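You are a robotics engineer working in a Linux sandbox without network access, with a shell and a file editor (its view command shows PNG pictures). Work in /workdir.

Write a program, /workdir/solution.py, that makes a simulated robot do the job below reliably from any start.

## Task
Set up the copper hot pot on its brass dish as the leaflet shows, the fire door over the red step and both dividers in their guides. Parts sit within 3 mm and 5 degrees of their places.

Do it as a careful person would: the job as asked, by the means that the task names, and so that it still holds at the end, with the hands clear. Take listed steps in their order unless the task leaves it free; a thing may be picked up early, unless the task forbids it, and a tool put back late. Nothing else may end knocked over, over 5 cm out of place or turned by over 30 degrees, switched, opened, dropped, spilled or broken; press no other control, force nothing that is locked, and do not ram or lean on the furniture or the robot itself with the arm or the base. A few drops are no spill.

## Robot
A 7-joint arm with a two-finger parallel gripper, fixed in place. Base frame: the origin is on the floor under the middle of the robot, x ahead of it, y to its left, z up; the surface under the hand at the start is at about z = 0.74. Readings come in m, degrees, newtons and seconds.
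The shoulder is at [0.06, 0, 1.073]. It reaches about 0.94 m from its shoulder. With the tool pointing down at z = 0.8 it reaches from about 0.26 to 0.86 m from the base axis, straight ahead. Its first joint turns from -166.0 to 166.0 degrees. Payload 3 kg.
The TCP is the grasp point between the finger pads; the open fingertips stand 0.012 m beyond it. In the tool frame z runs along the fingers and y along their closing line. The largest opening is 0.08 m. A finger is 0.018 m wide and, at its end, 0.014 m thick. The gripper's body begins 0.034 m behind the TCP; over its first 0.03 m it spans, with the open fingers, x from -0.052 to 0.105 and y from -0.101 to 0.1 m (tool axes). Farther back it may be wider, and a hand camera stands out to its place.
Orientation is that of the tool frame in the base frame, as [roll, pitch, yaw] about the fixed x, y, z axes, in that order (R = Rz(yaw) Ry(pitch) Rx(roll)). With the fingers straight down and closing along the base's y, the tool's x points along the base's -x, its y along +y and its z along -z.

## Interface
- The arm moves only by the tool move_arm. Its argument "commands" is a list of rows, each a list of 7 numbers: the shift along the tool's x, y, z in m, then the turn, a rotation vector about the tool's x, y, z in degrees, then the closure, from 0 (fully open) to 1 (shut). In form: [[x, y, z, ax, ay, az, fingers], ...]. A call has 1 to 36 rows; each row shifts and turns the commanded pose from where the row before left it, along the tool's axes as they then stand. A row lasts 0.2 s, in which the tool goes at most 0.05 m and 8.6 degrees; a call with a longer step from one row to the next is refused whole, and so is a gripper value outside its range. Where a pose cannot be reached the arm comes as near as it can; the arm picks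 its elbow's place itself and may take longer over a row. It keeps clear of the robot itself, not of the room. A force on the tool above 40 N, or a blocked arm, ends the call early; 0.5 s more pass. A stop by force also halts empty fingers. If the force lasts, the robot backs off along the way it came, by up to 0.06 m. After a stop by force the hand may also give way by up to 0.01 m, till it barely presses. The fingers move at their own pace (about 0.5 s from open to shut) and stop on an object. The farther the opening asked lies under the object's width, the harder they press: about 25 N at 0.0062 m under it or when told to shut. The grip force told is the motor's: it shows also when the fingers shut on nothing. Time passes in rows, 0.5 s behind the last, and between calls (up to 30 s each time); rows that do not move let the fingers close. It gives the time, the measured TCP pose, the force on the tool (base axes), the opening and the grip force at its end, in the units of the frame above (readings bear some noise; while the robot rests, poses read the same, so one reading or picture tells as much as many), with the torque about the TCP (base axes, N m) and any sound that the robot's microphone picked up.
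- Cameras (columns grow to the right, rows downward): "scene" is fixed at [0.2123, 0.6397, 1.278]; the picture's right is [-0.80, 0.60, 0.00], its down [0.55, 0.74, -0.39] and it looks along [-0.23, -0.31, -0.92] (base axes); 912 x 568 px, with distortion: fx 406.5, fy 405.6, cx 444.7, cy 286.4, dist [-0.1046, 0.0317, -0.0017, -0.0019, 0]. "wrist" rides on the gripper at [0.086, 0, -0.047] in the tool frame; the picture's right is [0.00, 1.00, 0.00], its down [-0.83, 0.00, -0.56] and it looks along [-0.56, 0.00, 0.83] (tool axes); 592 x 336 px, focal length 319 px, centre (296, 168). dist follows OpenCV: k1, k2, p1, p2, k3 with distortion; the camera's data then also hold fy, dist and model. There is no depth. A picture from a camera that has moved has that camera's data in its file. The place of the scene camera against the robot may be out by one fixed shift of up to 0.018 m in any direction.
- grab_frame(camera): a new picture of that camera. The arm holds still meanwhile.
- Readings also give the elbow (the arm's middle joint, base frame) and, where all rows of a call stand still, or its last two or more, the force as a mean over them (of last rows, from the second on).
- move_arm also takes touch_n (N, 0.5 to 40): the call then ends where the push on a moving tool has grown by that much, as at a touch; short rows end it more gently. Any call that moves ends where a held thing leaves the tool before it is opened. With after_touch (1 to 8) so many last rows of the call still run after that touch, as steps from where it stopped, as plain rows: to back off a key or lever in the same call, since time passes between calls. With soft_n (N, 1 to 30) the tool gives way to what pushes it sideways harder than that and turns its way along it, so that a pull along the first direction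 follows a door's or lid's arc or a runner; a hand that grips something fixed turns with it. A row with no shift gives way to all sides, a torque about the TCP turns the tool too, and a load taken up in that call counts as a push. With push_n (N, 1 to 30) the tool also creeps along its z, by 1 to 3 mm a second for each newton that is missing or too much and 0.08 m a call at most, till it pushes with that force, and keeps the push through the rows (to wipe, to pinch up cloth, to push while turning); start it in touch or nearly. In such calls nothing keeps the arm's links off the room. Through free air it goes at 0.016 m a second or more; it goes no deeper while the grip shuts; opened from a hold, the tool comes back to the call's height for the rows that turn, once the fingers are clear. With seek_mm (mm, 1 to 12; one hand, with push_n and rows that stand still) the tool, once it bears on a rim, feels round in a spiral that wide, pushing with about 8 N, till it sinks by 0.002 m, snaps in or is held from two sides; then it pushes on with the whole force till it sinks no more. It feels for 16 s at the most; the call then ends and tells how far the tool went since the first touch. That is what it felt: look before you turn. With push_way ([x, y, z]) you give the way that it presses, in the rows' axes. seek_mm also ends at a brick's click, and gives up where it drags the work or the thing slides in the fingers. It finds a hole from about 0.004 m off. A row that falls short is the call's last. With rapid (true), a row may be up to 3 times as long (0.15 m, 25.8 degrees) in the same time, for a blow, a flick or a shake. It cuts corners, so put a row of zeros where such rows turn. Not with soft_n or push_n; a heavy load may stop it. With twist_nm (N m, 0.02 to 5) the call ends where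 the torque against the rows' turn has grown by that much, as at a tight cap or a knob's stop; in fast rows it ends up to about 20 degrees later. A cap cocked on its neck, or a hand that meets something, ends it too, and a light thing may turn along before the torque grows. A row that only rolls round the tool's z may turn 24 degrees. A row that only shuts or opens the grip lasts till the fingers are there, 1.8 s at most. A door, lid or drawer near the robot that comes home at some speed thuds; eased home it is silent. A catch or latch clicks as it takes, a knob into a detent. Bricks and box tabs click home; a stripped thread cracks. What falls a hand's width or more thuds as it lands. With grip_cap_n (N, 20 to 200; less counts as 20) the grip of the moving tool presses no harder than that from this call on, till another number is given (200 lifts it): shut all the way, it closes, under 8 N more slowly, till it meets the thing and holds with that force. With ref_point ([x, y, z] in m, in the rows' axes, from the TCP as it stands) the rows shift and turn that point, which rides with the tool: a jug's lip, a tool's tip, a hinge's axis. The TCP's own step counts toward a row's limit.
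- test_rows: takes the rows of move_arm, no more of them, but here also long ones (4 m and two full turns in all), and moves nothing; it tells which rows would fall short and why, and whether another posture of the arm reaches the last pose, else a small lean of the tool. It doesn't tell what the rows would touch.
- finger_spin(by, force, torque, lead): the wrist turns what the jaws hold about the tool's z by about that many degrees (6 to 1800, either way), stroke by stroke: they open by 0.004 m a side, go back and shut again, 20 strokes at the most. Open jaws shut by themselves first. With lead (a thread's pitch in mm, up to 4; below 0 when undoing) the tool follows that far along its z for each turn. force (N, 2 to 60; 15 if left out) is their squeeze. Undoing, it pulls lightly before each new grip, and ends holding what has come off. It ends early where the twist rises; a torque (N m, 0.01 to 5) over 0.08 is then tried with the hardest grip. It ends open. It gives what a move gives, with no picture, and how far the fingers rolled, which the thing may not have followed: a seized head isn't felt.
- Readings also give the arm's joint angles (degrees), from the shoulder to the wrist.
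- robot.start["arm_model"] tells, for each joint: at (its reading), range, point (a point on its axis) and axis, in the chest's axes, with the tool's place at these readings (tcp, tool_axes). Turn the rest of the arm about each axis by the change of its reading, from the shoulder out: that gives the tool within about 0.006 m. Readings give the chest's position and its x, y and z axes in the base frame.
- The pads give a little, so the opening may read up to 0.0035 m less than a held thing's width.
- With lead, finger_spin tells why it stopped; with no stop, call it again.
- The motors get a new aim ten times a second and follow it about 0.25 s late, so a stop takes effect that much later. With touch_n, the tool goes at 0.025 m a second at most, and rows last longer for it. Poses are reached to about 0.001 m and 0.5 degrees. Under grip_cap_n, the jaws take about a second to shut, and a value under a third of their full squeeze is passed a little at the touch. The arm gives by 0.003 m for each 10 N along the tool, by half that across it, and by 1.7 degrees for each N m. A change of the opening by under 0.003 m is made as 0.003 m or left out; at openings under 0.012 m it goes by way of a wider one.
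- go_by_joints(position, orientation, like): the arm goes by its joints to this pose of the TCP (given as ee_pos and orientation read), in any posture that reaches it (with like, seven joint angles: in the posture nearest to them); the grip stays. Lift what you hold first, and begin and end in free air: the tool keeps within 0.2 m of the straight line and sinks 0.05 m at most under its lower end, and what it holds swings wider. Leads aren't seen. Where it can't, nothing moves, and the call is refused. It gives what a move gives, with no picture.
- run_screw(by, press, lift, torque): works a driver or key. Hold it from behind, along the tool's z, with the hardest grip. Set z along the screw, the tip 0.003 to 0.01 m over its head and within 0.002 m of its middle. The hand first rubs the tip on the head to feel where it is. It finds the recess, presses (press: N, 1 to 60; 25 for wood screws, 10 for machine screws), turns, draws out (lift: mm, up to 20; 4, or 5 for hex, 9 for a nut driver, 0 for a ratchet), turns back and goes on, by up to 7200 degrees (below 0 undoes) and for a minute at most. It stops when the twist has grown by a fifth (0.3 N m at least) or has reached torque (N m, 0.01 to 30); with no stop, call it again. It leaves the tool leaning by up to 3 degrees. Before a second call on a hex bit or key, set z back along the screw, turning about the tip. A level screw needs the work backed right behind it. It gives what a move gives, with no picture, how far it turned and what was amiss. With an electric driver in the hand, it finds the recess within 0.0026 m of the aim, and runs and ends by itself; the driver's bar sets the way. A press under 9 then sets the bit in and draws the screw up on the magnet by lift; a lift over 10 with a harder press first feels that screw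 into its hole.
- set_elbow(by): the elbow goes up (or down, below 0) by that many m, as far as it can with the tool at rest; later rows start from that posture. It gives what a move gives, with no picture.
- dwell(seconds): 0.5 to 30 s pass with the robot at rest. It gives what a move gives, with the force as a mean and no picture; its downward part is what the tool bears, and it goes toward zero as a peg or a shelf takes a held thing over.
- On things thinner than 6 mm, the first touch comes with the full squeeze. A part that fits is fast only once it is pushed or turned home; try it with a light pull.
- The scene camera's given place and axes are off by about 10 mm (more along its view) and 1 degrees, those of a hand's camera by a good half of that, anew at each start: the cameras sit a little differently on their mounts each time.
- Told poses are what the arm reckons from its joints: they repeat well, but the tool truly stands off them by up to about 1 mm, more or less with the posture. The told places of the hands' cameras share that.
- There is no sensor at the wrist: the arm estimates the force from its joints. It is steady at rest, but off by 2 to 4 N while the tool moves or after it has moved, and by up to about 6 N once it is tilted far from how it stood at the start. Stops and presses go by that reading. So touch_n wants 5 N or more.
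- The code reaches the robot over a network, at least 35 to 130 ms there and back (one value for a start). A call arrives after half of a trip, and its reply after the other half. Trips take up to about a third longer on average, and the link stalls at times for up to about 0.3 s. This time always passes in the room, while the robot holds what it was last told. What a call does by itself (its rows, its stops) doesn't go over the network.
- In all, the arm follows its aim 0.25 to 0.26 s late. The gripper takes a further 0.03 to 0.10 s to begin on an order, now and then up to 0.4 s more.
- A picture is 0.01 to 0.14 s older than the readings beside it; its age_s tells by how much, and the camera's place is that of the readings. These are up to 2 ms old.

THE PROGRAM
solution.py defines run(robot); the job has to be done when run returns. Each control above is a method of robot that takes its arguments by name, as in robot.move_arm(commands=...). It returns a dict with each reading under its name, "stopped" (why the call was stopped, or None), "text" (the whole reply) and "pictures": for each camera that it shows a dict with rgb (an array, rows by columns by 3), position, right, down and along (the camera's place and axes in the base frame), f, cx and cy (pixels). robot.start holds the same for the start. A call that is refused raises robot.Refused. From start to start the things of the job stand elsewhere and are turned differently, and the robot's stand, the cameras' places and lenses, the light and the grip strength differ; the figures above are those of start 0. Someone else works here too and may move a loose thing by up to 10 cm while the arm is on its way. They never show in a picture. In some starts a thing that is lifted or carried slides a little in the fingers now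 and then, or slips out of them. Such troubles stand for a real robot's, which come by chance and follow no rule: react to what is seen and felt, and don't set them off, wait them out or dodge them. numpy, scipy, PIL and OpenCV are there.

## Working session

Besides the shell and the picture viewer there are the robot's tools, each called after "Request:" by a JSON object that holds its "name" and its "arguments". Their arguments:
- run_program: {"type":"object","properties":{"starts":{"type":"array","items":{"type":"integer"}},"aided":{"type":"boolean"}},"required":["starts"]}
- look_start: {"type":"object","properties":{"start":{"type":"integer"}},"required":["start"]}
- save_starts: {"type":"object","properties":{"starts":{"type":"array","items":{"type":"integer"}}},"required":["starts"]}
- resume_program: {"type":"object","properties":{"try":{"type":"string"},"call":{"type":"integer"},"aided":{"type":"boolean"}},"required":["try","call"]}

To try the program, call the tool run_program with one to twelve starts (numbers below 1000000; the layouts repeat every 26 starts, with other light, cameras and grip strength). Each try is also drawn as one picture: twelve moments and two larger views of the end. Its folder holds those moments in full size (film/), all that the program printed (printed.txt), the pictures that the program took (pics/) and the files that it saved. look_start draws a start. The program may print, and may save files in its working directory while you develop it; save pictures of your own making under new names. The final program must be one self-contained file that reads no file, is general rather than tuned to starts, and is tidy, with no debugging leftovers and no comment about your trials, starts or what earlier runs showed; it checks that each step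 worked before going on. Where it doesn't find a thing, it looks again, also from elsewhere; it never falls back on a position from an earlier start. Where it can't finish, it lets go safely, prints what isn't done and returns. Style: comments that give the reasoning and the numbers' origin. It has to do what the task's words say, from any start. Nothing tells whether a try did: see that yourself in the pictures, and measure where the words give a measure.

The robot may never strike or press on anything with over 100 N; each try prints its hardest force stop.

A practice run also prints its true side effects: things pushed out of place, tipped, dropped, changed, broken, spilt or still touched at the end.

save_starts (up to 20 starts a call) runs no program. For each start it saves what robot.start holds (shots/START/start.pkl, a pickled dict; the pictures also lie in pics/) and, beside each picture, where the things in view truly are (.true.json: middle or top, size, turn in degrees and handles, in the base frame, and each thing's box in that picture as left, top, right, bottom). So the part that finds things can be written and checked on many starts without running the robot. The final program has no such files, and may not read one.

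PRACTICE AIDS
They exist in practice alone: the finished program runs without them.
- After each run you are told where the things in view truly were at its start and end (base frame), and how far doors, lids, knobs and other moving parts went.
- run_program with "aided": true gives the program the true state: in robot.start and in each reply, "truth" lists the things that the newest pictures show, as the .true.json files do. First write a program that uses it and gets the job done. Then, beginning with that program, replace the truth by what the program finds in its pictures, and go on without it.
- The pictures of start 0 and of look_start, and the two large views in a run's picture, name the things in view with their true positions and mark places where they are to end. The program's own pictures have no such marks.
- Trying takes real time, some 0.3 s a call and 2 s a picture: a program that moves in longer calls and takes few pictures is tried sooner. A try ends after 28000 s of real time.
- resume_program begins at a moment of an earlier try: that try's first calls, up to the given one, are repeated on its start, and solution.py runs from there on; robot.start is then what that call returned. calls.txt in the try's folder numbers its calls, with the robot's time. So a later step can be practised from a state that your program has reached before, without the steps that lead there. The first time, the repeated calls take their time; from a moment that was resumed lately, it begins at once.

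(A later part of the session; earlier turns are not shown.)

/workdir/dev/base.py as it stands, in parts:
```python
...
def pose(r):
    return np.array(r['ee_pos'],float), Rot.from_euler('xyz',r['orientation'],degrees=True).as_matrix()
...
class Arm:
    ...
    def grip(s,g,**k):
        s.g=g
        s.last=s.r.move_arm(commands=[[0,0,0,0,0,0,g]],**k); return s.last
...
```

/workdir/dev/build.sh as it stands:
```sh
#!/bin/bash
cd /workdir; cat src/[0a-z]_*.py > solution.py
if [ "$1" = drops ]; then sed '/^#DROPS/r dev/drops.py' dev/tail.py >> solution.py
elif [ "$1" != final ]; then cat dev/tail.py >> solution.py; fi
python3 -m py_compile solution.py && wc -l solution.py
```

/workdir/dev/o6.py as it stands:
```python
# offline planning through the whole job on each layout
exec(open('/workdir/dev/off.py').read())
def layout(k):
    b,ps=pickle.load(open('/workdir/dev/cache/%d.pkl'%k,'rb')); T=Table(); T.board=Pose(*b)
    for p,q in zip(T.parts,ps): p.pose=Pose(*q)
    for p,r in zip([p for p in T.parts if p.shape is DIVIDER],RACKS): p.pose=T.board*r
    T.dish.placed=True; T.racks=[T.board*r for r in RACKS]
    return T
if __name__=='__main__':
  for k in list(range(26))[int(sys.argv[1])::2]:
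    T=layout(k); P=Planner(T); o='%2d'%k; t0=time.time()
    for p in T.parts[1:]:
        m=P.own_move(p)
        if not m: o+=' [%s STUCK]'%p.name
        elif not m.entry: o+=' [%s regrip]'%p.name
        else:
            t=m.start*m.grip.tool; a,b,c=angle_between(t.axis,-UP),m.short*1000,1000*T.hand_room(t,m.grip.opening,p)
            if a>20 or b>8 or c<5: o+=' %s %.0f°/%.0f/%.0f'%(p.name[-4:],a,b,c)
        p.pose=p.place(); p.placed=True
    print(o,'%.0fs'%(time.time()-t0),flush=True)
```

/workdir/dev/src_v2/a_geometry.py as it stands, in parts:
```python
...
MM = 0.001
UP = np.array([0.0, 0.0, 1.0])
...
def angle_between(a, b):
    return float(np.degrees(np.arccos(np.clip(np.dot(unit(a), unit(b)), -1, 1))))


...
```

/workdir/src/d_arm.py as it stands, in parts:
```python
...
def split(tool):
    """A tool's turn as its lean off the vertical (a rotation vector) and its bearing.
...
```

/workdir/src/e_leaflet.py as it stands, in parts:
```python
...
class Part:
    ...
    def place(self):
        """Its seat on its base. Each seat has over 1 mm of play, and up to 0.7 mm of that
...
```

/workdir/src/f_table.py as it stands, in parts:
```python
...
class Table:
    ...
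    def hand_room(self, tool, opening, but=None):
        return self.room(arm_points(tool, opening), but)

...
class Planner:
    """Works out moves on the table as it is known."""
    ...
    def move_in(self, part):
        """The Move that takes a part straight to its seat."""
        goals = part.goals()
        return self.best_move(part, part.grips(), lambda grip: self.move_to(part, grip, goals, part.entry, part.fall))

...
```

```bash
cd /workdir; cat src/c_vision.py; cat dev/drops.py; cat dev/tail.py
```

```text
# ---------------------------------------------------------------- pictures

# The hand camera in the tool frame, from the robot's data sheet.
CAMERA = Pose([0.086, 0, -0.047], np.column_stack(
    [[0, 1, 0], unit(np.array([-0.827, 0, -0.563])), unit(np.array([-0.563, 0, 0.827]))]))
DIRECTIONS = 8   # into so many the directions of edges are sorted
CHANCE = 0.3     # what an edge scores, out of 1, where the picture tells nothing


def step(x, low, high):
    """Runs from 0 at low to 1 at high."""
    return np.clip((x - low) / (high - low), 0, 1)


def slopes(image):
    return [cv2.Sobel(image, cv2.CV_32F, *d, scale=0.125) for d in ((1, 0), (0, 1))]


class Optics:
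    """What all pictures of the hand camera share: its slip on the mount, and the light."""

    def __init__(self):
        self.slip = Pose()
        self.wood = None   # the board's redness, yellowness and brightness in this light


class View:
    """One picture of the hand camera."""

    def __init__(self, picture, opening, optics):
        axes = np.column_stack([picture[k] for k in ('right', 'down', 'along')])
        self.told = Pose(picture['position'], Rotation.from_matrix(axes).as_matrix())
        self.tool = self.told * CAMERA.inverse()
        self.optics, self.opening = optics, opening
        self.f, self.centre = picture['f'], np.array([picture['cx'], picture['cy']]) - 0.5
        self.rgb = np.asarray(picture['rgb'], np.float32)
        self.open = self.beside_fingers()
        self.maps = {}
        self.blockers = []   # the shapes and poses of all that may stand in the way

    @property
    def camera(self):
        return self.told * self.optics.slip

    def lab(self):
        """The picture in Lab, scaled as if the board's green were 120 of 255 in any light,
        but not so far that the grain rises over 1 unit a pixel."""
        lab = cv2.GaussianBlur(cv2.cvtColor(self.rgb / 255, cv2.COLOR_RGB2Lab), (0, 0), 0.6)
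        grain = np.sqrt(np.median(sum((g * g).sum(axis=2) for g in slopes(lab))))
        return lab * np.float32(min(120 / np.exp(self.optics.wood[2]), 1 / max(grain, 0.1)))

    def project(self, points):
        q = self.camera.local(points)
        return q[..., :2] / np.maximum(q[..., 2:], 0.01) * self.f + self.centre

    def beside_fingers(self):
        """The pixels that the fingers leave free, less a margin."""
        free = np.ones(self.rgb.shape[:2], np.uint8)
        gap = self.opening / 2
        finger = np.concatenate([lattice([-0.01, 0.01], [gap - 0.001, gap + 0.016], [0.0135]),
                                 lattice([-0.012, 0.012], [gap - 0.001, gap + 0.027], [-0.02])])
        for side in (-1, 1):
            outline = self.project(self.tool(finger * [1, side, 1])).astype(np.int32)
            cv2.fillConvexPoly(free, cv2.convexHull(outline), 0)
        return cv2.erode(free, np.ones((7, 7)), borderValue=0) > 0

    def cells(self, pixels):
        """Row and column of pixels; those outside the picture land on its closed border."""
        rows, columns = self.open.shape
        return (np.clip(pixels[..., 1] + 0.5, 0, rows - 1).astype(int),
                np.clip(pixels[..., 0] + 0.5, 0, columns - 1).astype(int))

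    def tints(self):
        """Redness, yellowness and brightness as logarithms, so that light only shifts them."""
        r, g, b = np.log(cv2.blur(self.rgb, (3, 3)) + 4).transpose(2, 0, 1)
        return r - g, g - b, g

    def wood_tint(self):
        """The commonest tint among those that bamboo has under ordinary light, and how common."""
        red, yellow, bright = self.tints()
        counts, reds, yellows = np.histogram2d(red.ravel(), yellow.ravel(), (26, 40),
                                               ((0.05, 0.31), (0.19, 0.59)))
        counts = cv2.GaussianBlur(counts, (0, 0), 2)
        i, j = np.unravel_index(counts.argmax(), counts.shape)
        tint = reds[i] + 0.005, yellows[j] + 0.005
        alike = np.argsort(np.hypot(red - tint[0], (yellow - tint[1]) / 2).ravel())[:5000]
        return counts.max(), (*tint, np.median(bright.ravel()[alike]))

    def colour(self, name):
        """How well each pixel shows a colour, from -1 to 1. Tints count from the board's."""
        if name not in self.maps:
            red, yellow, bright = self.tints()
            red, yellow = red - self.optics.wood[0], yellow - self.optics.wood[1]
            wood = (np.abs(red) < 0.05) & (np.abs(yellow) < 0.1)
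            # The arm's shadow darkens close pictures, so the board's brightness is taken anew.
            bright = bright - (np.median(bright[wood]) if wood.mean() > 0.03 else self.optics.wood[2])
            grey = step(red, 0.0, -0.08) * step(yellow, -0.08, -0.2)
            copper = step(red, 0.08, 0.2) * step(yellow, -0.2, -0.08)
            for key, fit in {
                    'pink': step(red, -0.06, 0.04) * step(red, 0.65, 0.5) * step(yellow, -0.2, -0.35),
                    'red': step(red, 0.3, 0.5) * step(yellow, -0.05, -0.2),
                    'brass': step(red, 0.3, 0.18) * step(yellow - red, 0.08, 0.2) * step(red, -0.2, -0.1),
                    'black': step(bright, -0.3, -0.55) * np.maximum(grey, step(bright, -1.0, -1.4)),
                    'dark': step(bright, -0.1, -0.45),
                    'steel': grey * step(bright, -0.7, -0.3),
                    'copper': copper, 'not copper': 1 - copper}.items():
                self.maps[key] = np.where(self.open, 2 * fit - 1, 0).astype(np.float32)
        return self.maps[name]

    def edge_map(self, slack):
        """For each direction, how surely an edge runs within slack pixels, less the chance."""
        if slack not in self.maps:
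            gx, gy = slopes(self.lab)
            xx, xy, yy = (gx * gx).sum(2), (gx * gy).sum(2), (gy * gy).sum(2)
            layers = []
            for a in np.arange(DIRECTIONS) * np.pi / DIRECTIONS:
                c, s = np.float32(np.cos(a)), np.float32(np.sin(a))
                across = c * c * xx + 2 * c * s * xy + s * s * yy
                # The grain is under 1 Lab unit a pixel, faint true edges are about 3.
                sure = np.maximum(3 * across - 2 * (xx + yy), 0) / (xx + yy + 5)
                sure = cv2.dilate(sure, cv2.getStructuringElement(cv2.MORPH_ELLIPSE, (slack | 1,) * 2))
                layers.append(np.where(self.open, cv2.GaussianBlur(sure, (0, 0), 0.3 + slack / 3) - CHANCE, 0))
            self.maps[slack] = np.array(layers, np.float32)
        return self.maps[slack]

    def in_sight(self, shape, pose, edge):
        """The rows of an edge that neither the part itself nor a blocker hides."""
        eye = self.camera.p
        edge = edge[~shape.hides(edge[:, 0], pose.local(eye))]
        middle = pose(shape.middle)
        for other, place in self.blockers:
            aside = np.cross(place(other.middle) - eye, unit(middle - eye))
            if len(edge) and np.linalg.norm(aside) < other.span + shape.span:
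                edge = edge[~other.hides(place.local(pose(edge[:, 0])), place.local(eye))]
        return edge

    def trace(self, shape, pose, keyed):
        """The part's edges in sight: their points, their pixels and their normals there."""
        edge = [shape.edges, shape.limbs(pose.local(self.camera.p))]
        if keyed and shape.keys is not None:
            edge.append(shape.keys)
        edge = self.in_sight(shape, pose, np.concatenate(edge))
        pixels = self.project(pose(edge[:, 0]))
        along = unit(self.project(pose(edge[:, 0] + MM * edge[:, 1])) - pixels)
        return edge[:, 0], pixels, along[:, ::-1] * [1, -1]

    def patches(self, shape, pose, keyed):
        """For each colour, the points (base frame) of the part in sight that should show it."""
        for name, edge in [*shape.skin.items(), *(shape.key_skin.items() if keyed else ())]:
            yield name, pose(self.in_sight(shape, pose, edge)[:, 0])

    def scores(self, shape, pose, shifts, slack, keyed=False):
        """How well the picture shows the part at the pose, for each of many shifts."""
        camera = self.camera
        shifts = (shifts @ camera.R).astype(np.float32)

        def cells(points):
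            q = camera.local(points).astype(np.float32)[:, None] + shifts
            return self.cells(q[..., :2] * (self.f / np.maximum(q[..., 2:], 0.01)) + self.centre.astype(np.float32))

        points, _, normals = self.trace(shape, pose, keyed)
        layer = np.round(np.arctan2(normals[:, 1], normals[:, 0]) / np.pi * DIRECTIONS).astype(int)
        size = self.f / max(camera.local(pose(shape.middle))[2], 0.05)
        every = 2 if len(shifts) > 1 else 1
        total = self.edge_map(int(np.clip(round(slack * size), 1, 9)))[
            (layer[::every, None] % DIRECTIONS, *cells(pose(points[::every])))].sum(axis=0)
        for name, patch in self.patches(shape, pose, keyed):
            total += 0.4 * self.colour(name)[cells(patch[::every])].sum(axis=0)
        return total * every

    def scan(self, shape, R, middles):
        """Rough scores for the part, turned by R, with its middle at each of many far-flung points."""
        seen = self.open[self.cells(self.project(middles))]
        centre = middles[seen if seen.any() else ~seen].mean(axis=0)
        self.blockers = []
        return self.scores(shape, shape.posed(centre, R), middles - centre, 0.006)

    def nearest_edges(self, pixels, normals, reach):
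        """How far along its normal each pixel is from an edge, and how clear that edge is."""
        offsets = np.arange(-reach - 1, reach + 1.01, 0.5)
        where = (pixels[:, None] + normals[:, None] * offsets[:, None]).astype(np.float32)
        run = cv2.remap(self.lab, where[..., 0], where[..., 1], cv2.INTER_CUBIC,
                        borderMode=cv2.BORDER_REPLICATE)
        slope = np.linalg.norm(run[:, 2:] - run[:, :-2], axis=2)
        before, here, after = slope[:, :-2], slope[:, 1:-1], slope[:, 2:]
        clear = np.where((here >= before) & (here > after), here ** 2 / (here ** 2 + 6), 0)
        offsets = offsets[2:-2] + 0.25 * (before - after) / np.minimum(before - 2 * here + after, -1e-6)
        best = (clear * np.exp(-np.minimum((offsets / reach) ** 2, 9))).argmax(axis=1)
        rows = np.arange(len(pixels))
        clear = clear[rows, best] * self.open[self.cells(pixels)]
        return np.where(clear > 0, offsets[rows, best], 0), clear


# ---------------------------------------------------------------- fitting parts to pictures

FREE = (0.02, 0.02, 0.02, 20, 20, 20)   # how far a pose may be off: x, y, z in m, turns in degrees
NEAR = (0.003, 0.003, 0.003, 3, 3, 3)
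LEVEL = (0.02, 0.02, 0.02, 1, 1, 1)
FLAT = (0.02, 0.02, 1e-5, 1e-3, 1e-3, 20)


def refine(shape, pose, views, doubt=FREE, axes=np.eye(3), keyed=True, reaches=(4, 3, 2, 1.5, 1.5),
           firsts=None):
    """Slide the part's edges onto those of the pictures, by Gauss-Newton steps.

    doubt holds the pose near its start, along the given axes. With firsts, the poses that
    fit each view by itself, the camera's slip on its mount is solved for as well.
    """
    unknowns = 12 if firsts else 6
    spread = np.array([*doubt, 0.01, 0.01, 0.01, 1, 1, 1])[:unknowns]
    spread = spread * np.tile([1, 1, 1, *np.radians([1, 1, 1])], 2)[:unknowns]
    moved = np.zeros(unknowns)
    for i, reach in enumerate(reaches):
        normal, right = np.diag(spread ** -2), -moved / spread ** 2
        pivot = pose(shape.middle)
        for k, view in enumerate(views):
            if not firsts or i > 0:
                points, pixels, normals = view.trace(shape, pose, keyed)
            else:
                points, pixels, normals = view.trace(shape, firsts[k], keyed)
            if len(points) == 0:
                continue
            offsets, clear = view.nearest_edges(pixels, normals, reach)
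            # Edges far off their fellows are another thing's: Cauchy weights. Neighbouring
            # points share their errors, so each counts as good to 1.5 pixels only.
            weights = clear / (1 + (offsets / (reach / 3)) ** 2) / 1.5 ** 2
            camera, world = view.camera, pose(points)
            offsets = offsets + ((pixels - view.project(world)) * normals).sum(axis=1)
            q = camera.local(world)
            depth = np.maximum(q[:, 2:], 0.01)
            pull = np.hstack([normals, -(normals * q[:, :2] / depth).sum(1, keepdims=True)]) * view.f / depth
            push = pull @ camera.R.T
            rows = np.hstack([push @ axes, np.cross(world - pivot, push) @ axes,
                              -pull, -np.cross(q, pull)])[:, :unknowns]
            normal += rows.T @ (rows * weights[:, None])
            right += rows.T @ (offsets * weights)
        change = np.linalg.solve(normal, right)
        moved += change
        pose = pose.turned(Rotation.from_rotvec(axes @ change[3:6]).as_matrix(), pivot)
        pose = pose.shifted(axes @ change[:3])
        if firsts:
            views[0].optics.slip *= Pose(change[6:9], Rotation.from_rotvec(change[9:]).as_matrix())
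    return pose


class Match:
    """A pose and how well the pictures bear it out.

    score ranks the poses of one part. edges and colour, from 0 to 1, are the shares of the
    part's edges and skin that are found. count is the number of its edge points that are in
    the pictures, and seen their share. The fewer edges a match has, the better its colours
    must agree for it to be believable.
    """

    def __init__(self, shape, pose, views, keyed=True):
        self.pose, hits, tints, total = pose, [np.empty(0)], [np.empty(0)], 1
        for view in views:
            _, pixels, normals = view.trace(shape, pose, keyed)
            if len(pixels):
                offsets, clear = view.nearest_edges(pixels, normals, 1.5)
                hits.append((clear * np.exp(-(offsets / 1.0) ** 2))[view.open[view.cells(pixels)]])
                total += len(pixels)
            for name, patch in view.patches(shape, pose, keyed):
                cells = view.cells(view.project(patch))
                tints.append(view.colour(name)[cells][view.open[cells]])
        hits, tints = np.concatenate(hits), np.concatenate(tints)
        self.score = (hits - CHANCE).sum() + 0.4 * tints.sum()
        self.edges = hits.sum() / max(len(hits), 1)
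        self.colour = 0.5 + tints.sum() / max(2 * len(tints), 1)
        self.count, self.seen = len(hits), len(hits) / total
        self.believable = (self.edges > shape.feigned and self.colour > max(0.3, 1.4 - 2 * self.edges)
                           and self.seen > 0.15 and len(tints) >= 8)


def best_yaw(shape, pose, views, span=None):
    """Turn the part about its own axis to where its keys show best."""
    span = span or shape.period / 2
    poses = [pose * upright((0, 0, 0), a) for a in np.arange(-span, span, 2.0)]
    return max(poses, key=lambda p: sum(v.scores(shape, p, np.zeros((1, 3)), 2 * MM, True)[0] for v in views))


def best_shift(shape, pose, views, shifts, slack):
    scores = sum(view.scores(shape, pose, shifts, slack) for view in views)
    return scores.max(), pose.shifted(shifts[scores.argmax()])


def search(shape, views, starts, shifts, slack, doubt=FREE, axes=np.eye(3), keep=4):
    """Try each start at each shift, refine the first and the best few, and give the best Match."""
    tried = [best_shift(shape, start, views, shifts, slack) for start in starts]
    tried[1:] = sorted(tried[1:], key=lambda t: -t[0])
    # A rim has two edges close together, and refining may catch the wrong one of them.
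    # So a second search on a fine grid looks for a better hold nearby.
    fine = lattice(*[np.arange(-4, 5) * 0.8 * MM if d > MM else [0] for d in doubt[:3]]) @ axes.T
    poses = []
    for _, pose in tried[:keep]:
        poses.append(refine(shape, pose, views, doubt, axes, keyed=False))
        _, pose = best_shift(shape, pose, views, fine, 0.8 * MM)
        poses.append(refine(shape, pose, views, doubt, axes, keyed=False, reaches=(2, 2, 1.5, 1.5)))
    return max((Match(shape, pose, views, keyed=False) for pose in poses), key=lambda m: m.score)


def peaks(points, values, apart, count):
    """The indices of the points with the highest values that lie at least so far apart."""
    values, found = values.copy(), []
    while len(found) < count and values.max(initial=-np.inf) > -np.inf:
        found.append(values.argmax())
        values[np.linalg.norm(points - points[found[-1]], axis=1) < apart] = -np.inf
    return found


def spots(shape, views, places):
    """For each place, how much more of the part's colour is there than round about."""
    colour, size = next(iter(shape.skin)), max(shape.radius, shape.height / 2)
    inner, outer = ([r * size * level(a) for r in radii for a in range(0, 360, 30)]
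                    for radii in ((0.35, 0.7), (1.9,)))
    total, count = np.zeros(len(places)), np.full(len(places), 0.5)
    for view in views:
        here, around = (view.colour(colour)[view.cells(view.project(places[:, None] + ring))].mean(axis=1)
                        for ring in (inner, outer))
        seen = view.open[view.cells(view.project(places))]
        total += (here - 0.7 * around) * seen
        count += seen
    return total / count


def cloud(span, pitch, rise=0.0):
    """Shifts on a grid within a level circle, and up and down by rise."""
    across, up = (np.arange(-(s // pitch), s // pitch + 1) * pitch for s in (span, rise))
    shifts = lattice(across, across, up)
    return shifts[np.hypot(shifts[:, 0], shifts[:, 1]) <= span + 1e-9]


def leanings(tilts, apart):
    """The rotations that tilt by these angles toward all sides, about so many degrees apart."""
    sides = {tilt: max(round(360 * np.sin(np.radians(tilt)) / apart), 1) for tilt in tilts}
    return [turn(level(a), tilt) for tilt in tilts for a in np.arange(sides[tilt]) * 360 / sides[tilt]]


# practice only: let go of parts in mid-carry, to exercise the recovery
DROP={'fuel holder':.25,'fuel block':.25,'burner ring':.25,'fire stand':.3,'copper pot':.3,'broth divider':.3,'ring lid':.3,'flue pipe':.35,'damper cap':.35}
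RNG=[]; DONE=set()
_send=Arm.send
def send(arm,rows,**o):
    job=JOB and JOB[0]
    if job and job.load and arm.held and not o and inspect.stack()[2].function=='carry' and len(rows)>6 and job.load not in DONE:
        if not RNG: RNG.append(np.random.default_rng(int(abs(LOG[0]['pic']['rgb'].astype(int).sum()))))
        DONE.add(job.load)
        if RNG[0].random()<DROP[job.load.name]:
            k=int(RNG[0].integers(1,len(rows))); _send(arm,rows[:k]); arm.held=None
            _send(arm,[[0.]*6+[0.]]) if job.load.shape is not STAND and job.load.shape is not DIVIDER else _send(arm,[[0.]*6+[.7]])
            print('DROP %s at row %d/%d, foot %.0f mm up, %.0f mm from dish'%(job.load.name,k,len(rows),1000*((arm.tool*job.hold).p[2]-job.table.top),1000*np.linalg.norm((arm.tool.p-job.table.dish.middle)[:2])))
            raise Slipped('it slipped out of the fingers')
    return _send(arm,rows,**o)
Arm.send=send


# ======== practice harness (not part of the final program) ========
import pickle, time, traceback, inspect, sys, io
np.set_printoptions(precision=1, suppress=True, linewidth=200)
LOG=[]; TRUTH={}; EVENTS=[]; JOB=[]
class Proxy:
    def __init__(s,r): s.r=r; s.start=r.start; s.Refused=r.Refused; s.t=0; s.n=0
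    def __getattr__(s,k):
        f=getattr(s.r,k)
        def g(**a):
            o=f(**a); s.n+=1
            s.t=o.get('time',s.t)
            if k=='move_arm':
                EVENTS.append((s.n,s.t,o['ee_pos'],o['grip_width'],o['stopped'],o['contact_force'],o['joint angles'],len(a['commands']),inspect.stack()[3].function,o['text'][-200:]))
                if o['stopped'] and 'as much as was asked' not in o['stopped']: print('   [call %d t=%.0f] STOP %s at %s'%(s.n,s.t,o['stopped'][:70],o['ee_pos']))
            if k=='grab_frame':
                s.last=o
            return o
        return g
def _truth(name,near):
    c=[t for t in LOG[-1]['truth'] if t['name']==name]
    return min(c,key=lambda t:np.linalg.norm(np.array(t['centre'])-near)) if c else None
def cmp(tag,shape,pose,m=None):
    if pose is None: print('  ',tag,shape.name,'NONE'); return
    mid=pose(shape.middle); t=_truth(shape.name,mid)
    o='   %-8s %-13s'%(tag,shape.name)
    o+=' err %s tilt %.1f/%d'%((mid-t['centre'])*1000,pose.tilt,t['tilt']) if t else ' at %s tilt %.1f'%(mid*1000,pose.tilt)
    if shape.period: o+=' yaw %.1f/%s'%(pose.yaw,t and t['yaw'])
    if m: o+=' e%.2f c%.2f s%.2f'%(m.edges,m.colour,m.seen)
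    print(o)
def hook(name,cls=Job):
    def deco(fn):
        old=getattr(cls,name)
        setattr(cls,name,lambda self,*a,**k: fn(self,lambda: old(self,*a,**k),*a,**k))
    return deco
@hook('picture')
def _(job,call):
    v=call(); o=job.robot.last; T=job.table; JOB[:]=[job]
    st=[f.function for f in inspect.stack() if f.function in Job.__dict__ and f.function not in('picture','look','work')]
    LOG.append(dict(name=st[0] if st else '',part=getattr(job,'now',''),pic=o['pictures']['wrist'],w=job.arm.width,truth=o.get('truth',[]),slip=(job.optics.slip.p,job.optics.slip.R),wood=job.optics.wood,call=job.robot.n,
        parts=[(p.name,p.pose and (p.pose.p,p.pose.R),p.placed) for p in T.parts],load=job.load and (job.load.name,job.hold.p,job.hold.R),board=T.board and (T.board.p,T.board.R)))
    return v
@hook('calibrate')
def _(job,call):
    call(); cmp('calib',DISH,job.table.dish.pose); print('   slip',job.optics.slip.p*1000,Rotation.from_matrix(job.optics.slip.R).as_rotvec(degrees=True),'wood',np.round(job.optics.wood,2).tolist())
@hook('survey')
def _(job,call,views):
    call(); T=job.table; miss=[p.name for p in T.parts if not p.pose]
    print('   survey pic %d board'%len(LOG),T.board.p*1000,round(T.board.yaw,1))
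    if miss: print('survey misses',miss)
    for p in T.parts:
        if p.pose and not p.placed: cmp('survey',p.shape,p.pose)
@hook('fit_in')
def _(job,call,part):
    job.now=part.name; print('== %s  call %d pic %d t=%.0f'%(part.name,job.robot.n,len(LOG),job.robot.t)); return call()
@hook('locate')
def _(job,call,part):
    v=call(); cmp('locate',part.shape,part.pose,(job.finder.aim(v,part),Match(part.shape,part.pose,v))[1])
    if part.base:
        off=part.place().local(part.middle)-part.shape.middle
        if np.linalg.norm(off)<.02: print('   off place' if part.seated() else 'NOT SEATED '+part.name,off*1000,'tilt %.1f'%part.pose.tilt,'rel dish',job.table.dish.pose.local(part.pose.p)*1000)
    return v
@hook('seek')
def _(job,call,part):
    print('seek %s, call %d pic %d'%(part.name,job.robot.n,len(LOG))); call(); cmp('seek',part.shape,part.pose)
@hook('feel',Arm)
def _(arm,call,goal,*a):
    s=call(); who=inspect.stack()[2].function
    if a[1]<10 or s>.002: print('   feel %s: short %.1f lean %.0f bearing %.0f'%(who,s*1000,angle_between(arm.tool.axis,-UP),split(arm.tool)[1]),arm.reading['contact_force']); return s
@hook('make_room')
def _(job,call,part):
    print('make_room %s, call %d pic %d'%(part.name,job.robot.n,len(LOG))); call()
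@hook('check_stack')
def _(job,call):
    b=job.table.dish.pose; call(); print('check_stack: dish moved',(job.table.dish.pose.p-b.p)*1000,'%.1f'%wrap(job.table.dish.pose.yaw-b.yaw))
@hook('make')
def _(job,call,m,views):
    if m:
        t=m.start*m.grip.tool; seat=m.part.base.pose and np.linalg.norm(m.goal.p-m.part.place().p)<.001
        print('%smove %s from tilt %.0f to %s tilt %.0f: width %.0f part lean %.0f world lean %.0f/%.0f room %.1f short %.0f, call %d'%('   ' if seat and m.start.tilt<30 else '',m.part.name,m.start.tilt,'seat' if seat else 'board',m.goal.tilt,m.grip.width*1000,m.grip.lean,angle_between(t.axis,-UP),angle_between((m.goal*m.grip.tool).axis,-UP),1000*job.table.hand_room(t,m.grip.opening,m.part),m.short*1000,job.robot.n))
    return call()
@hook('take')
def _(job,call,part,grip):
    try: call()
    finally: print('   width %.1f'%(job.arm.width*1000))
@hook('recover')
def _(job,call):
    if job.load: print('   recover: tool',job.arm.tool.p*1000,'foot %.0f up, %.0f from dish, call %d t=%.0f'%(1000*((job.arm.tool*job.hold).p[2]-job.table.top),1000*np.linalg.norm((job.arm.tool.p-job.table.dish.middle)[:2]),job.robot.n,job.robot.t))
    call()
#DROPS
class Tee:
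    def __init__(s): s.old=sys.stdout; s.buf=io.StringIO()
    def write(s,x): s.buf.write(x)
    def flush(s): pass
_run=run
def run(robot):
    t=time.process_time(); p=Proxy(robot); sys.stdout=Tee()
    try: _run(p)
    except Exception: print(traceback.format_exc())
    pickle.dump(LOG,open('log.pkl','wb')); pickle.dump(EVENTS,open('events.pkl','wb'))
    txt=sys.stdout.buf.getvalue(); sys.stdout=sys.stdout.old; open('full.txt','w').write(txt)
    print('\n'.join([l[:150] for l in txt.split('\n') if l and (not l.startswith(('  ','==','survey')) or 'STOP' in l or 'File' in l)][:30]))
    print('cpu %.0f s, %d pictures'%(time.process_time()-t,len(LOG)))
```

```bash
cd /workdir; cat > /tmp/t.py <<'EOF'
import sys; sys.argv=['x','0']
src=open('/workdir/dev/o6.py').read().split("if __name__")[0]
exec(src)
T=layout(10); P=Planner(T)
T.parts[1].pose=T.parts[1].place(); T.parts[1].placed=True
b=T.parts[2]
print([(p.name,np.round((p.middle-b.middle)*1000)) for p in T.parts if np.linalg.norm(p.middle-b.middle)<.2], b.middle)
for tip,fall in ((13,12),(13,16),(16,12),(18,12),(20,12)):
    b.tip,b.fall=tip*MM,fall*MM
    m=P.move_in(b)
    if m:
        t=m.start*m.grip.tool; print(tip,fall,angle_between(t.axis,-UP),m.short*1000,1000*T.hand_room(t,m.grip.opening,b))
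    else: print(tip,fall,None)
EOF
python3 /tmp/t.py
```

```text
[('fuel block', array([0., 0., 0.])), ('burner ring', array([-41.,  88.,   7.])), ('flue pipe', array([117., -30.,  25.])), ('damper cap', array([93., 63.,  8.]))] [0.4 0.3 0.8]
13 12 None
13 16 None
16 12 None
18 12 None
20 12 None
```

```bash
cd /workdir; cat >> /tmp/t.py <<'EOF'
print(b.pose.tilt,b.pose.p*1000,T.top*1000)
EOF
python3 /tmp/t.py | tail -1
```

```text
87.94151145508272 [419.9 272.8 757.6] 752.4660397475296
```

```bash
cd /workdir; sed -i "s/^DROP=.*/DROP={'fuel holder':.1,'fuel block':.1,'burner ring':.1,'fire stand':.45,'copper pot':.45,'broth divider':.55,'ring lid':.45,'flue pipe':.1,'damper cap':.1}/" dev/drops.py; dev/build.sh drops
```

```text
2001 solution.py
```

Request:
{"name": "run_program", "arguments": {"starts": [205,206,207,208], "aided": true}}

```text
start 205: the program ran to its end; ended at 526 s after 221 calls; force stops 0; side effects: none; picture: runs/027_start205/film.png
truly, at the start (base frame, m): fuel holder middle [0.112, 0.505, 0.763], turned 0.0 degrees; fuel block middle [0.19, 0.505, 0.766], turned 0.0 degrees; burner ring middle [0.29, 0.535, 0.765], turned 90.0 degrees; fire stand middle [-0.008, 0.488, 0.783], turned -57.0 degrees; copper pot middle [0.08, 0.691, 0.803], turned 0.0 degrees; broth divider middle [0.542, 0.51, 0.774], turned 0.0 degrees; broth divider middle [0.622, 0.51, 0.774], turned 0.0 degrees; ring lid middle [0.583, 0.65, 0.77], turned -87.0 degrees; flue pipe middle [0.428, 0.48, 0.783], turned -10.0 degrees; damper cap middle [0.257, 0.438, 0.757], turned -176.0 degrees; bamboo board middle [0.312, 0.625, 0.752], turned 0.0 degrees; brass dish middle [0.312, 0.67, 0.76], turned 0.0 degrees
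truly, at the end (base frame, m): copper pot middle [0.312, 0.669, 0.862], turned 1.0 degrees; ring lid middle [0.312, 0.668, 0.887], turned -70.0 degrees; flue pipe middle [0.312, 0.67, 0.934], turned 5.0 degrees; damper cap middle [0.312, 0.67, 0.973], turned -160.0 degrees; bamboo board middle [0.312, 0.625, 0.752], turned 0.0 degrees
burner ring: it has been moved
fuel block: things round it have changed
seek burner ring, call 57 pic 19
The hot pot is set up.
cpu 77 s, 63 pictures

start 206: the program ran to its end; ended at 1243 s after 456 calls; force stops 4, the hardest at 73 N; side effects: hp pot is still touched; picture: runs/027_start206/film.png
truly, at the start (base frame, m): fuel holder middle [0.366, 0.349, 0.763], turned -45.0 degrees; fuel block middle [0.421, 0.293, 0.766], turned -45.0 degrees; burner ring middle [0.474, 0.253, 0.765], turned 38.0 degrees; fire stand middle [0.298, 0.433, 0.783], turned -45.0 degrees; copper pot middle [0.414, 0.572, 0.803], turned -51.0 degrees; broth divider middle [0.673, 0.048, 0.774], turned -45.0 degrees; broth divider middle [0.73, -0.008, 0.774], turned -45.0 degrees; ring lid middle [0.902, 0.157, 0.769], turned -45.0 degrees; flue pipe middle [0.686, 0.181, 0.783], turned 3.0 degrees; damper cap middle [0.537, 0.186, 0.766], turned -86.0 degrees
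truly, at the end (base frame, m): fire stand middle [0.62, 0.33, 0.796], turned -42.0 degrees; copper pot middle [0.614, 0.341, 0.869], turned -43.0 degrees; ring lid middle [0.612, 0.344, 0.894], turned 3.0 degrees; flue pipe middle [0.774, 0.092, 0.773], turned -142.0 degrees; damper cap middle [0.537, 0.186, 0.766], turned -86.0 degrees; brass dish middle [0.624, 0.324, 0.76], turned -45.0 degrees; bamboo board middle [0.592, 0.292, 0.752], turned -45.0 degrees; yellow t-shirt middle [1.08, 0.074, 0.752], its own corners (two of the hem, then the upper outer ends) [[0.942, 0.036, 0.742], [0.948, 0.047, 0.752], [1.071, 0.05, 0.756], [1.085, 0.042, 0.745]], the middle of its top edge [1.062, -0.046, 0.749], 25% lying open
DROP fuel block at row 10/12, foot 48 mm up, 0 mm from dish
fuel block: it slipped out of the fingers
seek fuel block, call 52 pic 18
seek burner ring, call 79 pic 27
   [call 156 t=386] STOP stopped in row 5: the held thing left the tool; the commanded pose is  at [0.7299, -0.0081, 0.8288]
broth divider: it slipped out of the fingers
seek broth divider, call 157 pic 50
DROP broth divider at row 5/18, foot 40 mm up, 202 mm from dish
broth divider: it slipped out of the fingers
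seek broth divider, call 178 pic 57
move broth divider from tilt 107 to board tilt 90: width 50 part lean 105 world lean 2/15 room 5.5 short 1, call 233
DROP broth divider at row 10/28, foot 58 mm up, 360 mm from dish
broth divider: it slipped out of the fingers
seek broth divider, call 242 pic 70
move broth divider from tilt 113 to board tilt 90: width 50 part lean 110 world lean 3/20 room 6.6 short 1, call 256
move broth divider from tilt 90 to board tilt 0: width 50 part lean 40 world lean 50/40 room 0.2 short 0, call 271
DROP flue pipe at row 12/18, foot 179 mm up, 52 mm from dish
flue pipe: it slipped out of the fingers
seek flue pipe, call 337 pic 94
check_stack: dish moved [0. 0. 0.] 0.0
move flue pipe from tilt 180 to board tilt 91: width 39 part lean 120 world lean 60/29 room 6.3 short 0, call 353
move flue pipe from tilt 92 to board tilt 0: width 39 part lean 56 world lean 36/56 room 4.4 short 0, call 368
flue pipe: it is no longer where it was
seek flue pipe, call 371 pic 106
move flue pipe from tilt 92 to board tilt 0: width 39 part lean 56 world lean 36/56 room 3.9 short 0, call 379
flue pipe: it is no longer where it was
seek flue pipe, call 382 pic 111
move flue pipe from tilt 92 to board tilt 0: width 39 part lean 56 world lean 36/56 room 3.8 short 0, call 390
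flue pipe: it is no longer where it was
seek flue pipe, call 393 pic 116
cpu 302 s, 140 pictures

start 207: the program ran to its end; ended at 657 s after 174 calls; force stops 0; side effects: none; picture: runs/027_start207/film.png
truly, at the start (base frame, m): fuel holder middle [0.083, 0.561, 0.763], turned -45.0 degrees; fuel block middle [0.138, 0.506, 0.766], turned -45.0 degrees; burner ring middle [0.196, 0.448, 0.765], turned -45.0 degrees; fire stand middle [-0.008, 0.638, 0.783], turned -138.0 degrees; copper pot middle [0.131, 0.757, 0.803], turned 131.0 degrees; broth divider middle [0.39, 0.26, 0.774], turned -45.0 degrees; broth divider middle [0.447, 0.204, 0.774], turned -45.0 degrees; ring lid middle [0.527, 0.359, 0.77], turned -30.0 degrees; flue pipe middle [0.359, 0.309, 0.783], turned -114.0 degrees; damper cap middle [0.423, 0.126, 0.759], turned 55.0 degrees; bamboo board middle [0.309, 0.504, 0.752], turned -45.0 degrees; brass dish middle [0.341, 0.536, 0.76], turned -45.0 degrees
truly, at the end (base frame, m): fuel holder middle [0.342, 0.536, 0.768], turned -115.0 degrees; fuel block middle [0.343, 0.535, 0.775], turned -62.0 degrees; fire stand middle [-0.008, 0.638, 0.783], turned -138.0 degrees; copper pot middle [0.131, 0.757, 0.803], turned 130.0 degrees; broth divider middle [0.39, 0.26, 0.774], turned -45.0 degrees; broth divider middle [0.447, 0.204, 0.774], turned -45.0 degrees; ring lid middle [0.527, 0.359, 0.77], turned -30.0 degrees; flue pipe middle [0.359, 0.309, 0.783], turned -114.0 degrees; damper cap middle [0.423, 0.126, 0.759], turned 55.0 degrees; hot pot leaflet middle [0.378, 0.955, 0.873], turned -36.0 degrees; brass dish middle [0.341, 0.536, 0.76], turned -45.0 degrees; bamboo board middle [0.309,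 0.504, 0.752], turned -45.0 degrees
   [call 31 t=78] STOP stopped in row 13: the held thing left the tool; the commanded pose is at [0.3407, 0.5368, 0.8149]
fuel holder: it slipped out of the fingers
seek fuel holder, call 32 pic 13
check_stack: dish moved [0. 0. 0.] 0.0
seek burner ring, call 101 pic 34
seek burner ring, call 115 pic 41
burner ring: its pictures do not agree
seek burner ring, call 130 pic 48
seek burner ring, call 144 pic 55
seek burner ring, call 158 pic 62
burner ring: its pictures do not agree
Not done. Not in place: burner ring, fire stand, copper pot, broth divider, broth divider, ring lid, flue pipe, damper cap
cpu 320 s, 69 pictures

start 208: the program ran to its end; ended at 831 s after 311 calls; force stops 0; side effects: none; picture: runs/027_start208/film.png
truly, at the start (base frame, m): fuel holder middle [0.058, 0.593, 0.763], turned 41.0 degrees; fuel block middle [0.319, 0.485, 0.759], turned -55.0 degrees; burner ring middle [0.183, 0.566, 0.765], turned 167.0 degrees; fire stand middle [-0.133, 0.564, 0.783], turned -100.0 degrees; copper pot middle [-0.02, 0.741, 0.803], turned 0.0 degrees; broth divider middle [0.442, 0.56, 0.774], turned 0.0 degrees; broth divider middle [0.522, 0.56, 0.774], turned 0.0 degrees; ring lid middle [0.461, 0.761, 0.77], turned -119.0 degrees; flue pipe middle [0.352, 0.555, 0.783], turned 0.0 degrees; damper cap middle [0.275, 0.581, 0.766], turned -154.0 degrees
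truly, at the end (base frame, m): burner ring middle [0.213, 0.72, 0.784], turned 167.0 degrees; copper pot middle [0.213, 0.72, 0.862], turned 0.0 degrees; broth divider middle [0.212, 0.666, 0.845], turned 0.0 degrees; broth divider middle [0.392, 0.539, 0.753], turned 109.0 degrees; ring lid middle [0.461, 0.761, 0.77], turned -119.0 degrees; flue pipe middle [0.348, 0.556, 0.783], turned -2.0 degrees; damper cap middle [0.275, 0.581, 0.766], turned -154.0 degrees; bamboo board middle [0.212, 0.675, 0.752], turned 0.0 degrees; brass dish middle [0.212, 0.72, 0.76], turned 0.0 degrees
DROP copper pot at row 12/14, foot 95 mm up, 1 mm from dish
copper pot: it slipped out of the fingers
seek copper pot, call 128 pic 34
DROP broth divider at row 7/23, foot 64 mm up, 241 mm from dish
broth divider: it slipped out of the fingers
seek broth divider, call 169 pic 46
flue pipe: it has been moved
broth divider: things round it have changed
seek flue pipe, call 178 pic 50
move broth divider from tilt 90 to board tilt 90: width 44 part lean 90 world lean 0/0 room 0.5 short 1, call 186
broth divider: it is no longer where it was
seek broth divider, call 189 pic 55
move broth divider from tilt 90 to board tilt 90: width 44 part lean 90 world lean 0/0 room 0.5 short 1, call 197
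broth divider: it is no longer where it was
seek broth divider, call 200 pic 60
move broth divider from tilt 90 to board tilt 90: width 44 part lean 90 world lean 0/0 room 0.5 short 1, call 208
broth divider: it is no longer where it was
seek broth divider, call 211 pic 65
move broth divider from tilt 90 to board tilt 90: width 44 part lean 90 world lean 0/0 room 0.5 short 1, call 219
broth divider: it is no longer where it was
seek broth divider, call 222 pic 70
move broth divider from tilt 90 to board tilt 90: width 44 part lean 90 world lean 0/0 room 0.5 short 1, call 230
broth divider: it is no longer where it was
seek broth divider, call 233 pic 75
move broth divider from tilt 90 to board tilt 90: width 44 part lean 90 world lean 0/0 room 0.5 short 1, call 241
broth divider: it is no longer where it was
seek broth divider, call 244 pic 80
move broth divider from tilt 90 to board tilt 90: width 44 part lean 90 world lean 0/0 room 0.5 short 1, call 252
broth divider: it is no longer where it was
seek broth divider, call 255 pic 85
cpu 230 s, 110 pictures
```

```bash
cd /workdir; sed -n '/== flue pipe/,$p' runs/027_start206/full.txt | cut -c1-170 | head -150
```

```text
== flue pipe  call 324 pic 91 t=871
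   locate   flue pipe     err [-0.9 -0.4 -1.3] tilt 0.3/0 e0.70 c0.84 s1.00
   move flue pipe from tilt 0 to seat tilt 0: width 38 part lean 8 world lean 8/8 room 15.4 short 0, call 328
   feel take: short 1.1 lean 8 bearing 109 [1.8, 0.4, 0.6]
   width 39.4
DROP flue pipe at row 12/18, foot 179 mm up, 52 mm from dish
flue pipe: it slipped out of the fingers
   recover: tool [643.1 274.6 972.2] foot 179 up, 52 from dish, call 336 t=903
== flue pipe  call 337 pic 94 t=905
seek flue pipe, call 337 pic 94
   seek     flue pipe     err [-0.8 -0.7 -1.1] tilt 179.7/180
   locate   flue pipe     err [-0.9 -0.4 -0.9] tilt 179.8/180 e0.58 c0.82 s1.00
check_stack: dish moved [0. 0. 0.] 0.0
== ring lid  call 345 pic 98 t=922
   locate   ring lid      err [-0.6 -0.6 -2. ] tilt 0.0/0 e0.78 c0.94 s1.00
   off place [-1.1  0.2 -0.2] tilt 0.0 rel dish [ -0.8  -0.3 116.1]
== flue pipe  call 349 pic 100 t=933
   locate   flue pipe     err [-0.9 -0.4 -0.9] tilt 179.7/180 e0.57 c0.82 s1.00
move flue pipe from tilt 180 to board tilt 91: width 39 part lean 120 world lean 60/29 room 6.3 short 0, call 353
   feel take: short 2.6 lean 60 bearing -52 [2.3, 0.1, -1.2]
   width 40.2
   feel lower: short 4.4 lean 29 bearing 120 [0.2, 0.4, 1.3]
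== flue pipe  call 364 pic 103 t=982
   locate   flue pipe     err [-0.4 -0.3 -1.9] tilt 91.6/92 e0.61 c0.88 s1.00
move flue pipe from tilt 92 to board tilt 0: width 39 part lean 56 world lean 36/56 room 4.4 short 0, call 368
flue pipe: it is no longer where it was
== flue pipe  call 371 pic 106 t=998
seek flue pipe, call 371 pic 106
   seek     flue pipe     err [-0.5 -0.9 -1.5] tilt 91.3/92
   locate   flue pipe     err [-0.2 -0.  -2.3] tilt 91.7/92 e0.62 c0.88 s1.00
move flue pipe from tilt 92 to board tilt 0: width 39 part lean 56 world lean 36/56 room 3.9 short 0, call 379
flue pipe: it is no longer where it was
== flue pipe  call 382 pic 111 t=1028
seek flue pipe, call 382 pic 111
   seek     flue pipe     err [-0.  -0.5 -2.6] tilt 91.2/92
   locate   flue pipe     err [-0.3 -0.1 -2.3] tilt 91.7/92 e0.60 c0.88 s1.00
move flue pipe from tilt 92 to board tilt 0: width 39 part lean 56 world lean 36/56 room 3.8 short 0, call 390
flue pipe: it is no longer where it was
== flue pipe  call 393 pic 116 t=1058
seek flue pipe, call 393 pic 116
   seek     flue pipe     err [-0.2 -0.9 -2.1] tilt 91.1/92
   locate   flue pipe     err [-0.3 -0.2 -1.8] tilt 91.8/92 e0.61 c0.88 s1.00
move flue pipe from tilt 92 to board tilt 0: width 39 part lean 56 world lean 36/56 room 4.1 short 0, call 401
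   [call 402 t=1086] STOP stopped in row 16: the arm was blocked (forearm on something outside); at [0.754, 0.118, 0.8258]
flue pipe: a move was stopped: stopped in row 16: the arm was blocked (forearm on something outside); the commanded pose is now the measured one
== flue pipe  call 403 pic 120 t=1088
   locate   flue pipe     err [ 0.  -0.3 -2.2] tilt 91.5/92 e0.60 c0.88 s1.00
move flue pipe from tilt 91 to board tilt 0: width 39 part lean 56 world lean 35/56 room 4.4 short 0, call 407
   [call 408 t=1105] STOP stopped in row 15: the force on the tool passed its limit at 61 N (the at [0.7533, 0.1168, 0.8199]
flue pipe: a move was stopped: stopped in row 15: the force on the tool passed its limit at 61 N (the readings are from after the stop); the commanded pose is now the mea
== flue pipe  call 409 pic 122 t=1107
   locate   flue pipe     err [-0.2 -0.4 -2.4] tilt 91.6/92 e0.60 c0.90 s1.00
move flue pipe from tilt 92 to board tilt 0: width 39 part lean 56 world lean 36/56 room 3.9 short 0, call 413
   [call 414 t=1124] STOP stopped in row 16: the force on the tool passed its limit at 40 N (the at [0.7525, 0.1177, 0.8173]
flue pipe: a move was stopped: stopped in row 16: the force on the tool passed its limit at 40 N (the readings are from after the stop); the commanded pose is now the mea
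== flue pipe  call 415 pic 124 t=1126
   locate   flue pipe     err [-0.2 -0.3 -2.1] tilt 91.5/92 e0.61 c0.88 s1.00
move flue pipe from tilt 91 to board tilt 0: width 39 part lean 56 world lean 35/56 room 4.4 short 0, call 419
flue pipe: it is no longer where it was
== flue pipe  call 422 pic 127 t=1145
seek flue pipe, call 422 pic 127
   seek     flue pipe     err [-0.4 -1.  -1.8] tilt 91.2/92
   locate   flue pipe     err [-0.1 -0.2 -2.1] tilt 91.4/92 e0.59 c0.87 s1.00
move flue pipe from tilt 91 to board tilt 0: width 39 part lean 56 world lean 35/56 room 4.6 short 0, call 430
   [call 431 t=1172] STOP stopped in row 15: the force on the tool passed its limit at 73 N (the at [0.7534, 0.1179, 0.8234]
flue pipe: a move was stopped: stopped in row 15: the force on the tool passed its limit at 73 N (the readings are from after the stop); the commanded pose is now the mea
== flue pipe  call 432 pic 131 t=1174
   locate   flue pipe     err [-0.2 -0.3 -2. ] tilt 91.5/92 e0.61 c0.88 s1.00
move flue pipe from tilt 92 to board tilt 0: width 39 part lean 56 world lean 36/56 room 4.5 short 0, call 436
   [call 437 t=1191] STOP stopped in row 15: the arm was blocked (forearm on something outside); at [0.754, 0.1176, 0.8197]
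flue pipe: a move was stopped: stopped in row 15: the arm was blocked (forearm on something outside); the commanded pose is now the measured one
== flue pipe  call 438 pic 133 t=1193
   locate   flue pipe     err [-0.2 -0.1 -2.1] tilt 91.6/92 e0.58 c0.86 s1.00
move flue pipe from tilt 92 to board tilt 0: width 39 part lean 56 world lean 36/56 room 4.3 short 0, call 442
flue pipe: it is no longer where it was
== flue pipe  call 445 pic 136 t=1212
seek flue pipe, call 445 pic 136
   seek     flue pipe     err [-0.  -0.8 -1.7] tilt 91.3/92
   locate   flue pipe     err [-0.2 -0.2 -2.1] tilt 91.6/92 e0.59 c0.88 s1.00
move flue pipe from tilt 92 to board tilt 0: width 39 part lean 56 world lean 36/56 room 4.2 short 0, call 453
   [call 454 t=1239] STOP stopped in row 16: the force on the tool passed its limit at 40 N (the at [0.7543, 0.1186, 0.8261]
flue pipe: a move was stopped: stopped in row 16: the force on the tool passed its limit at 40 N (the readings are from after the stop); the commanded pose is now the mea
Not done. Not in place: flue pipe, damper cap
```

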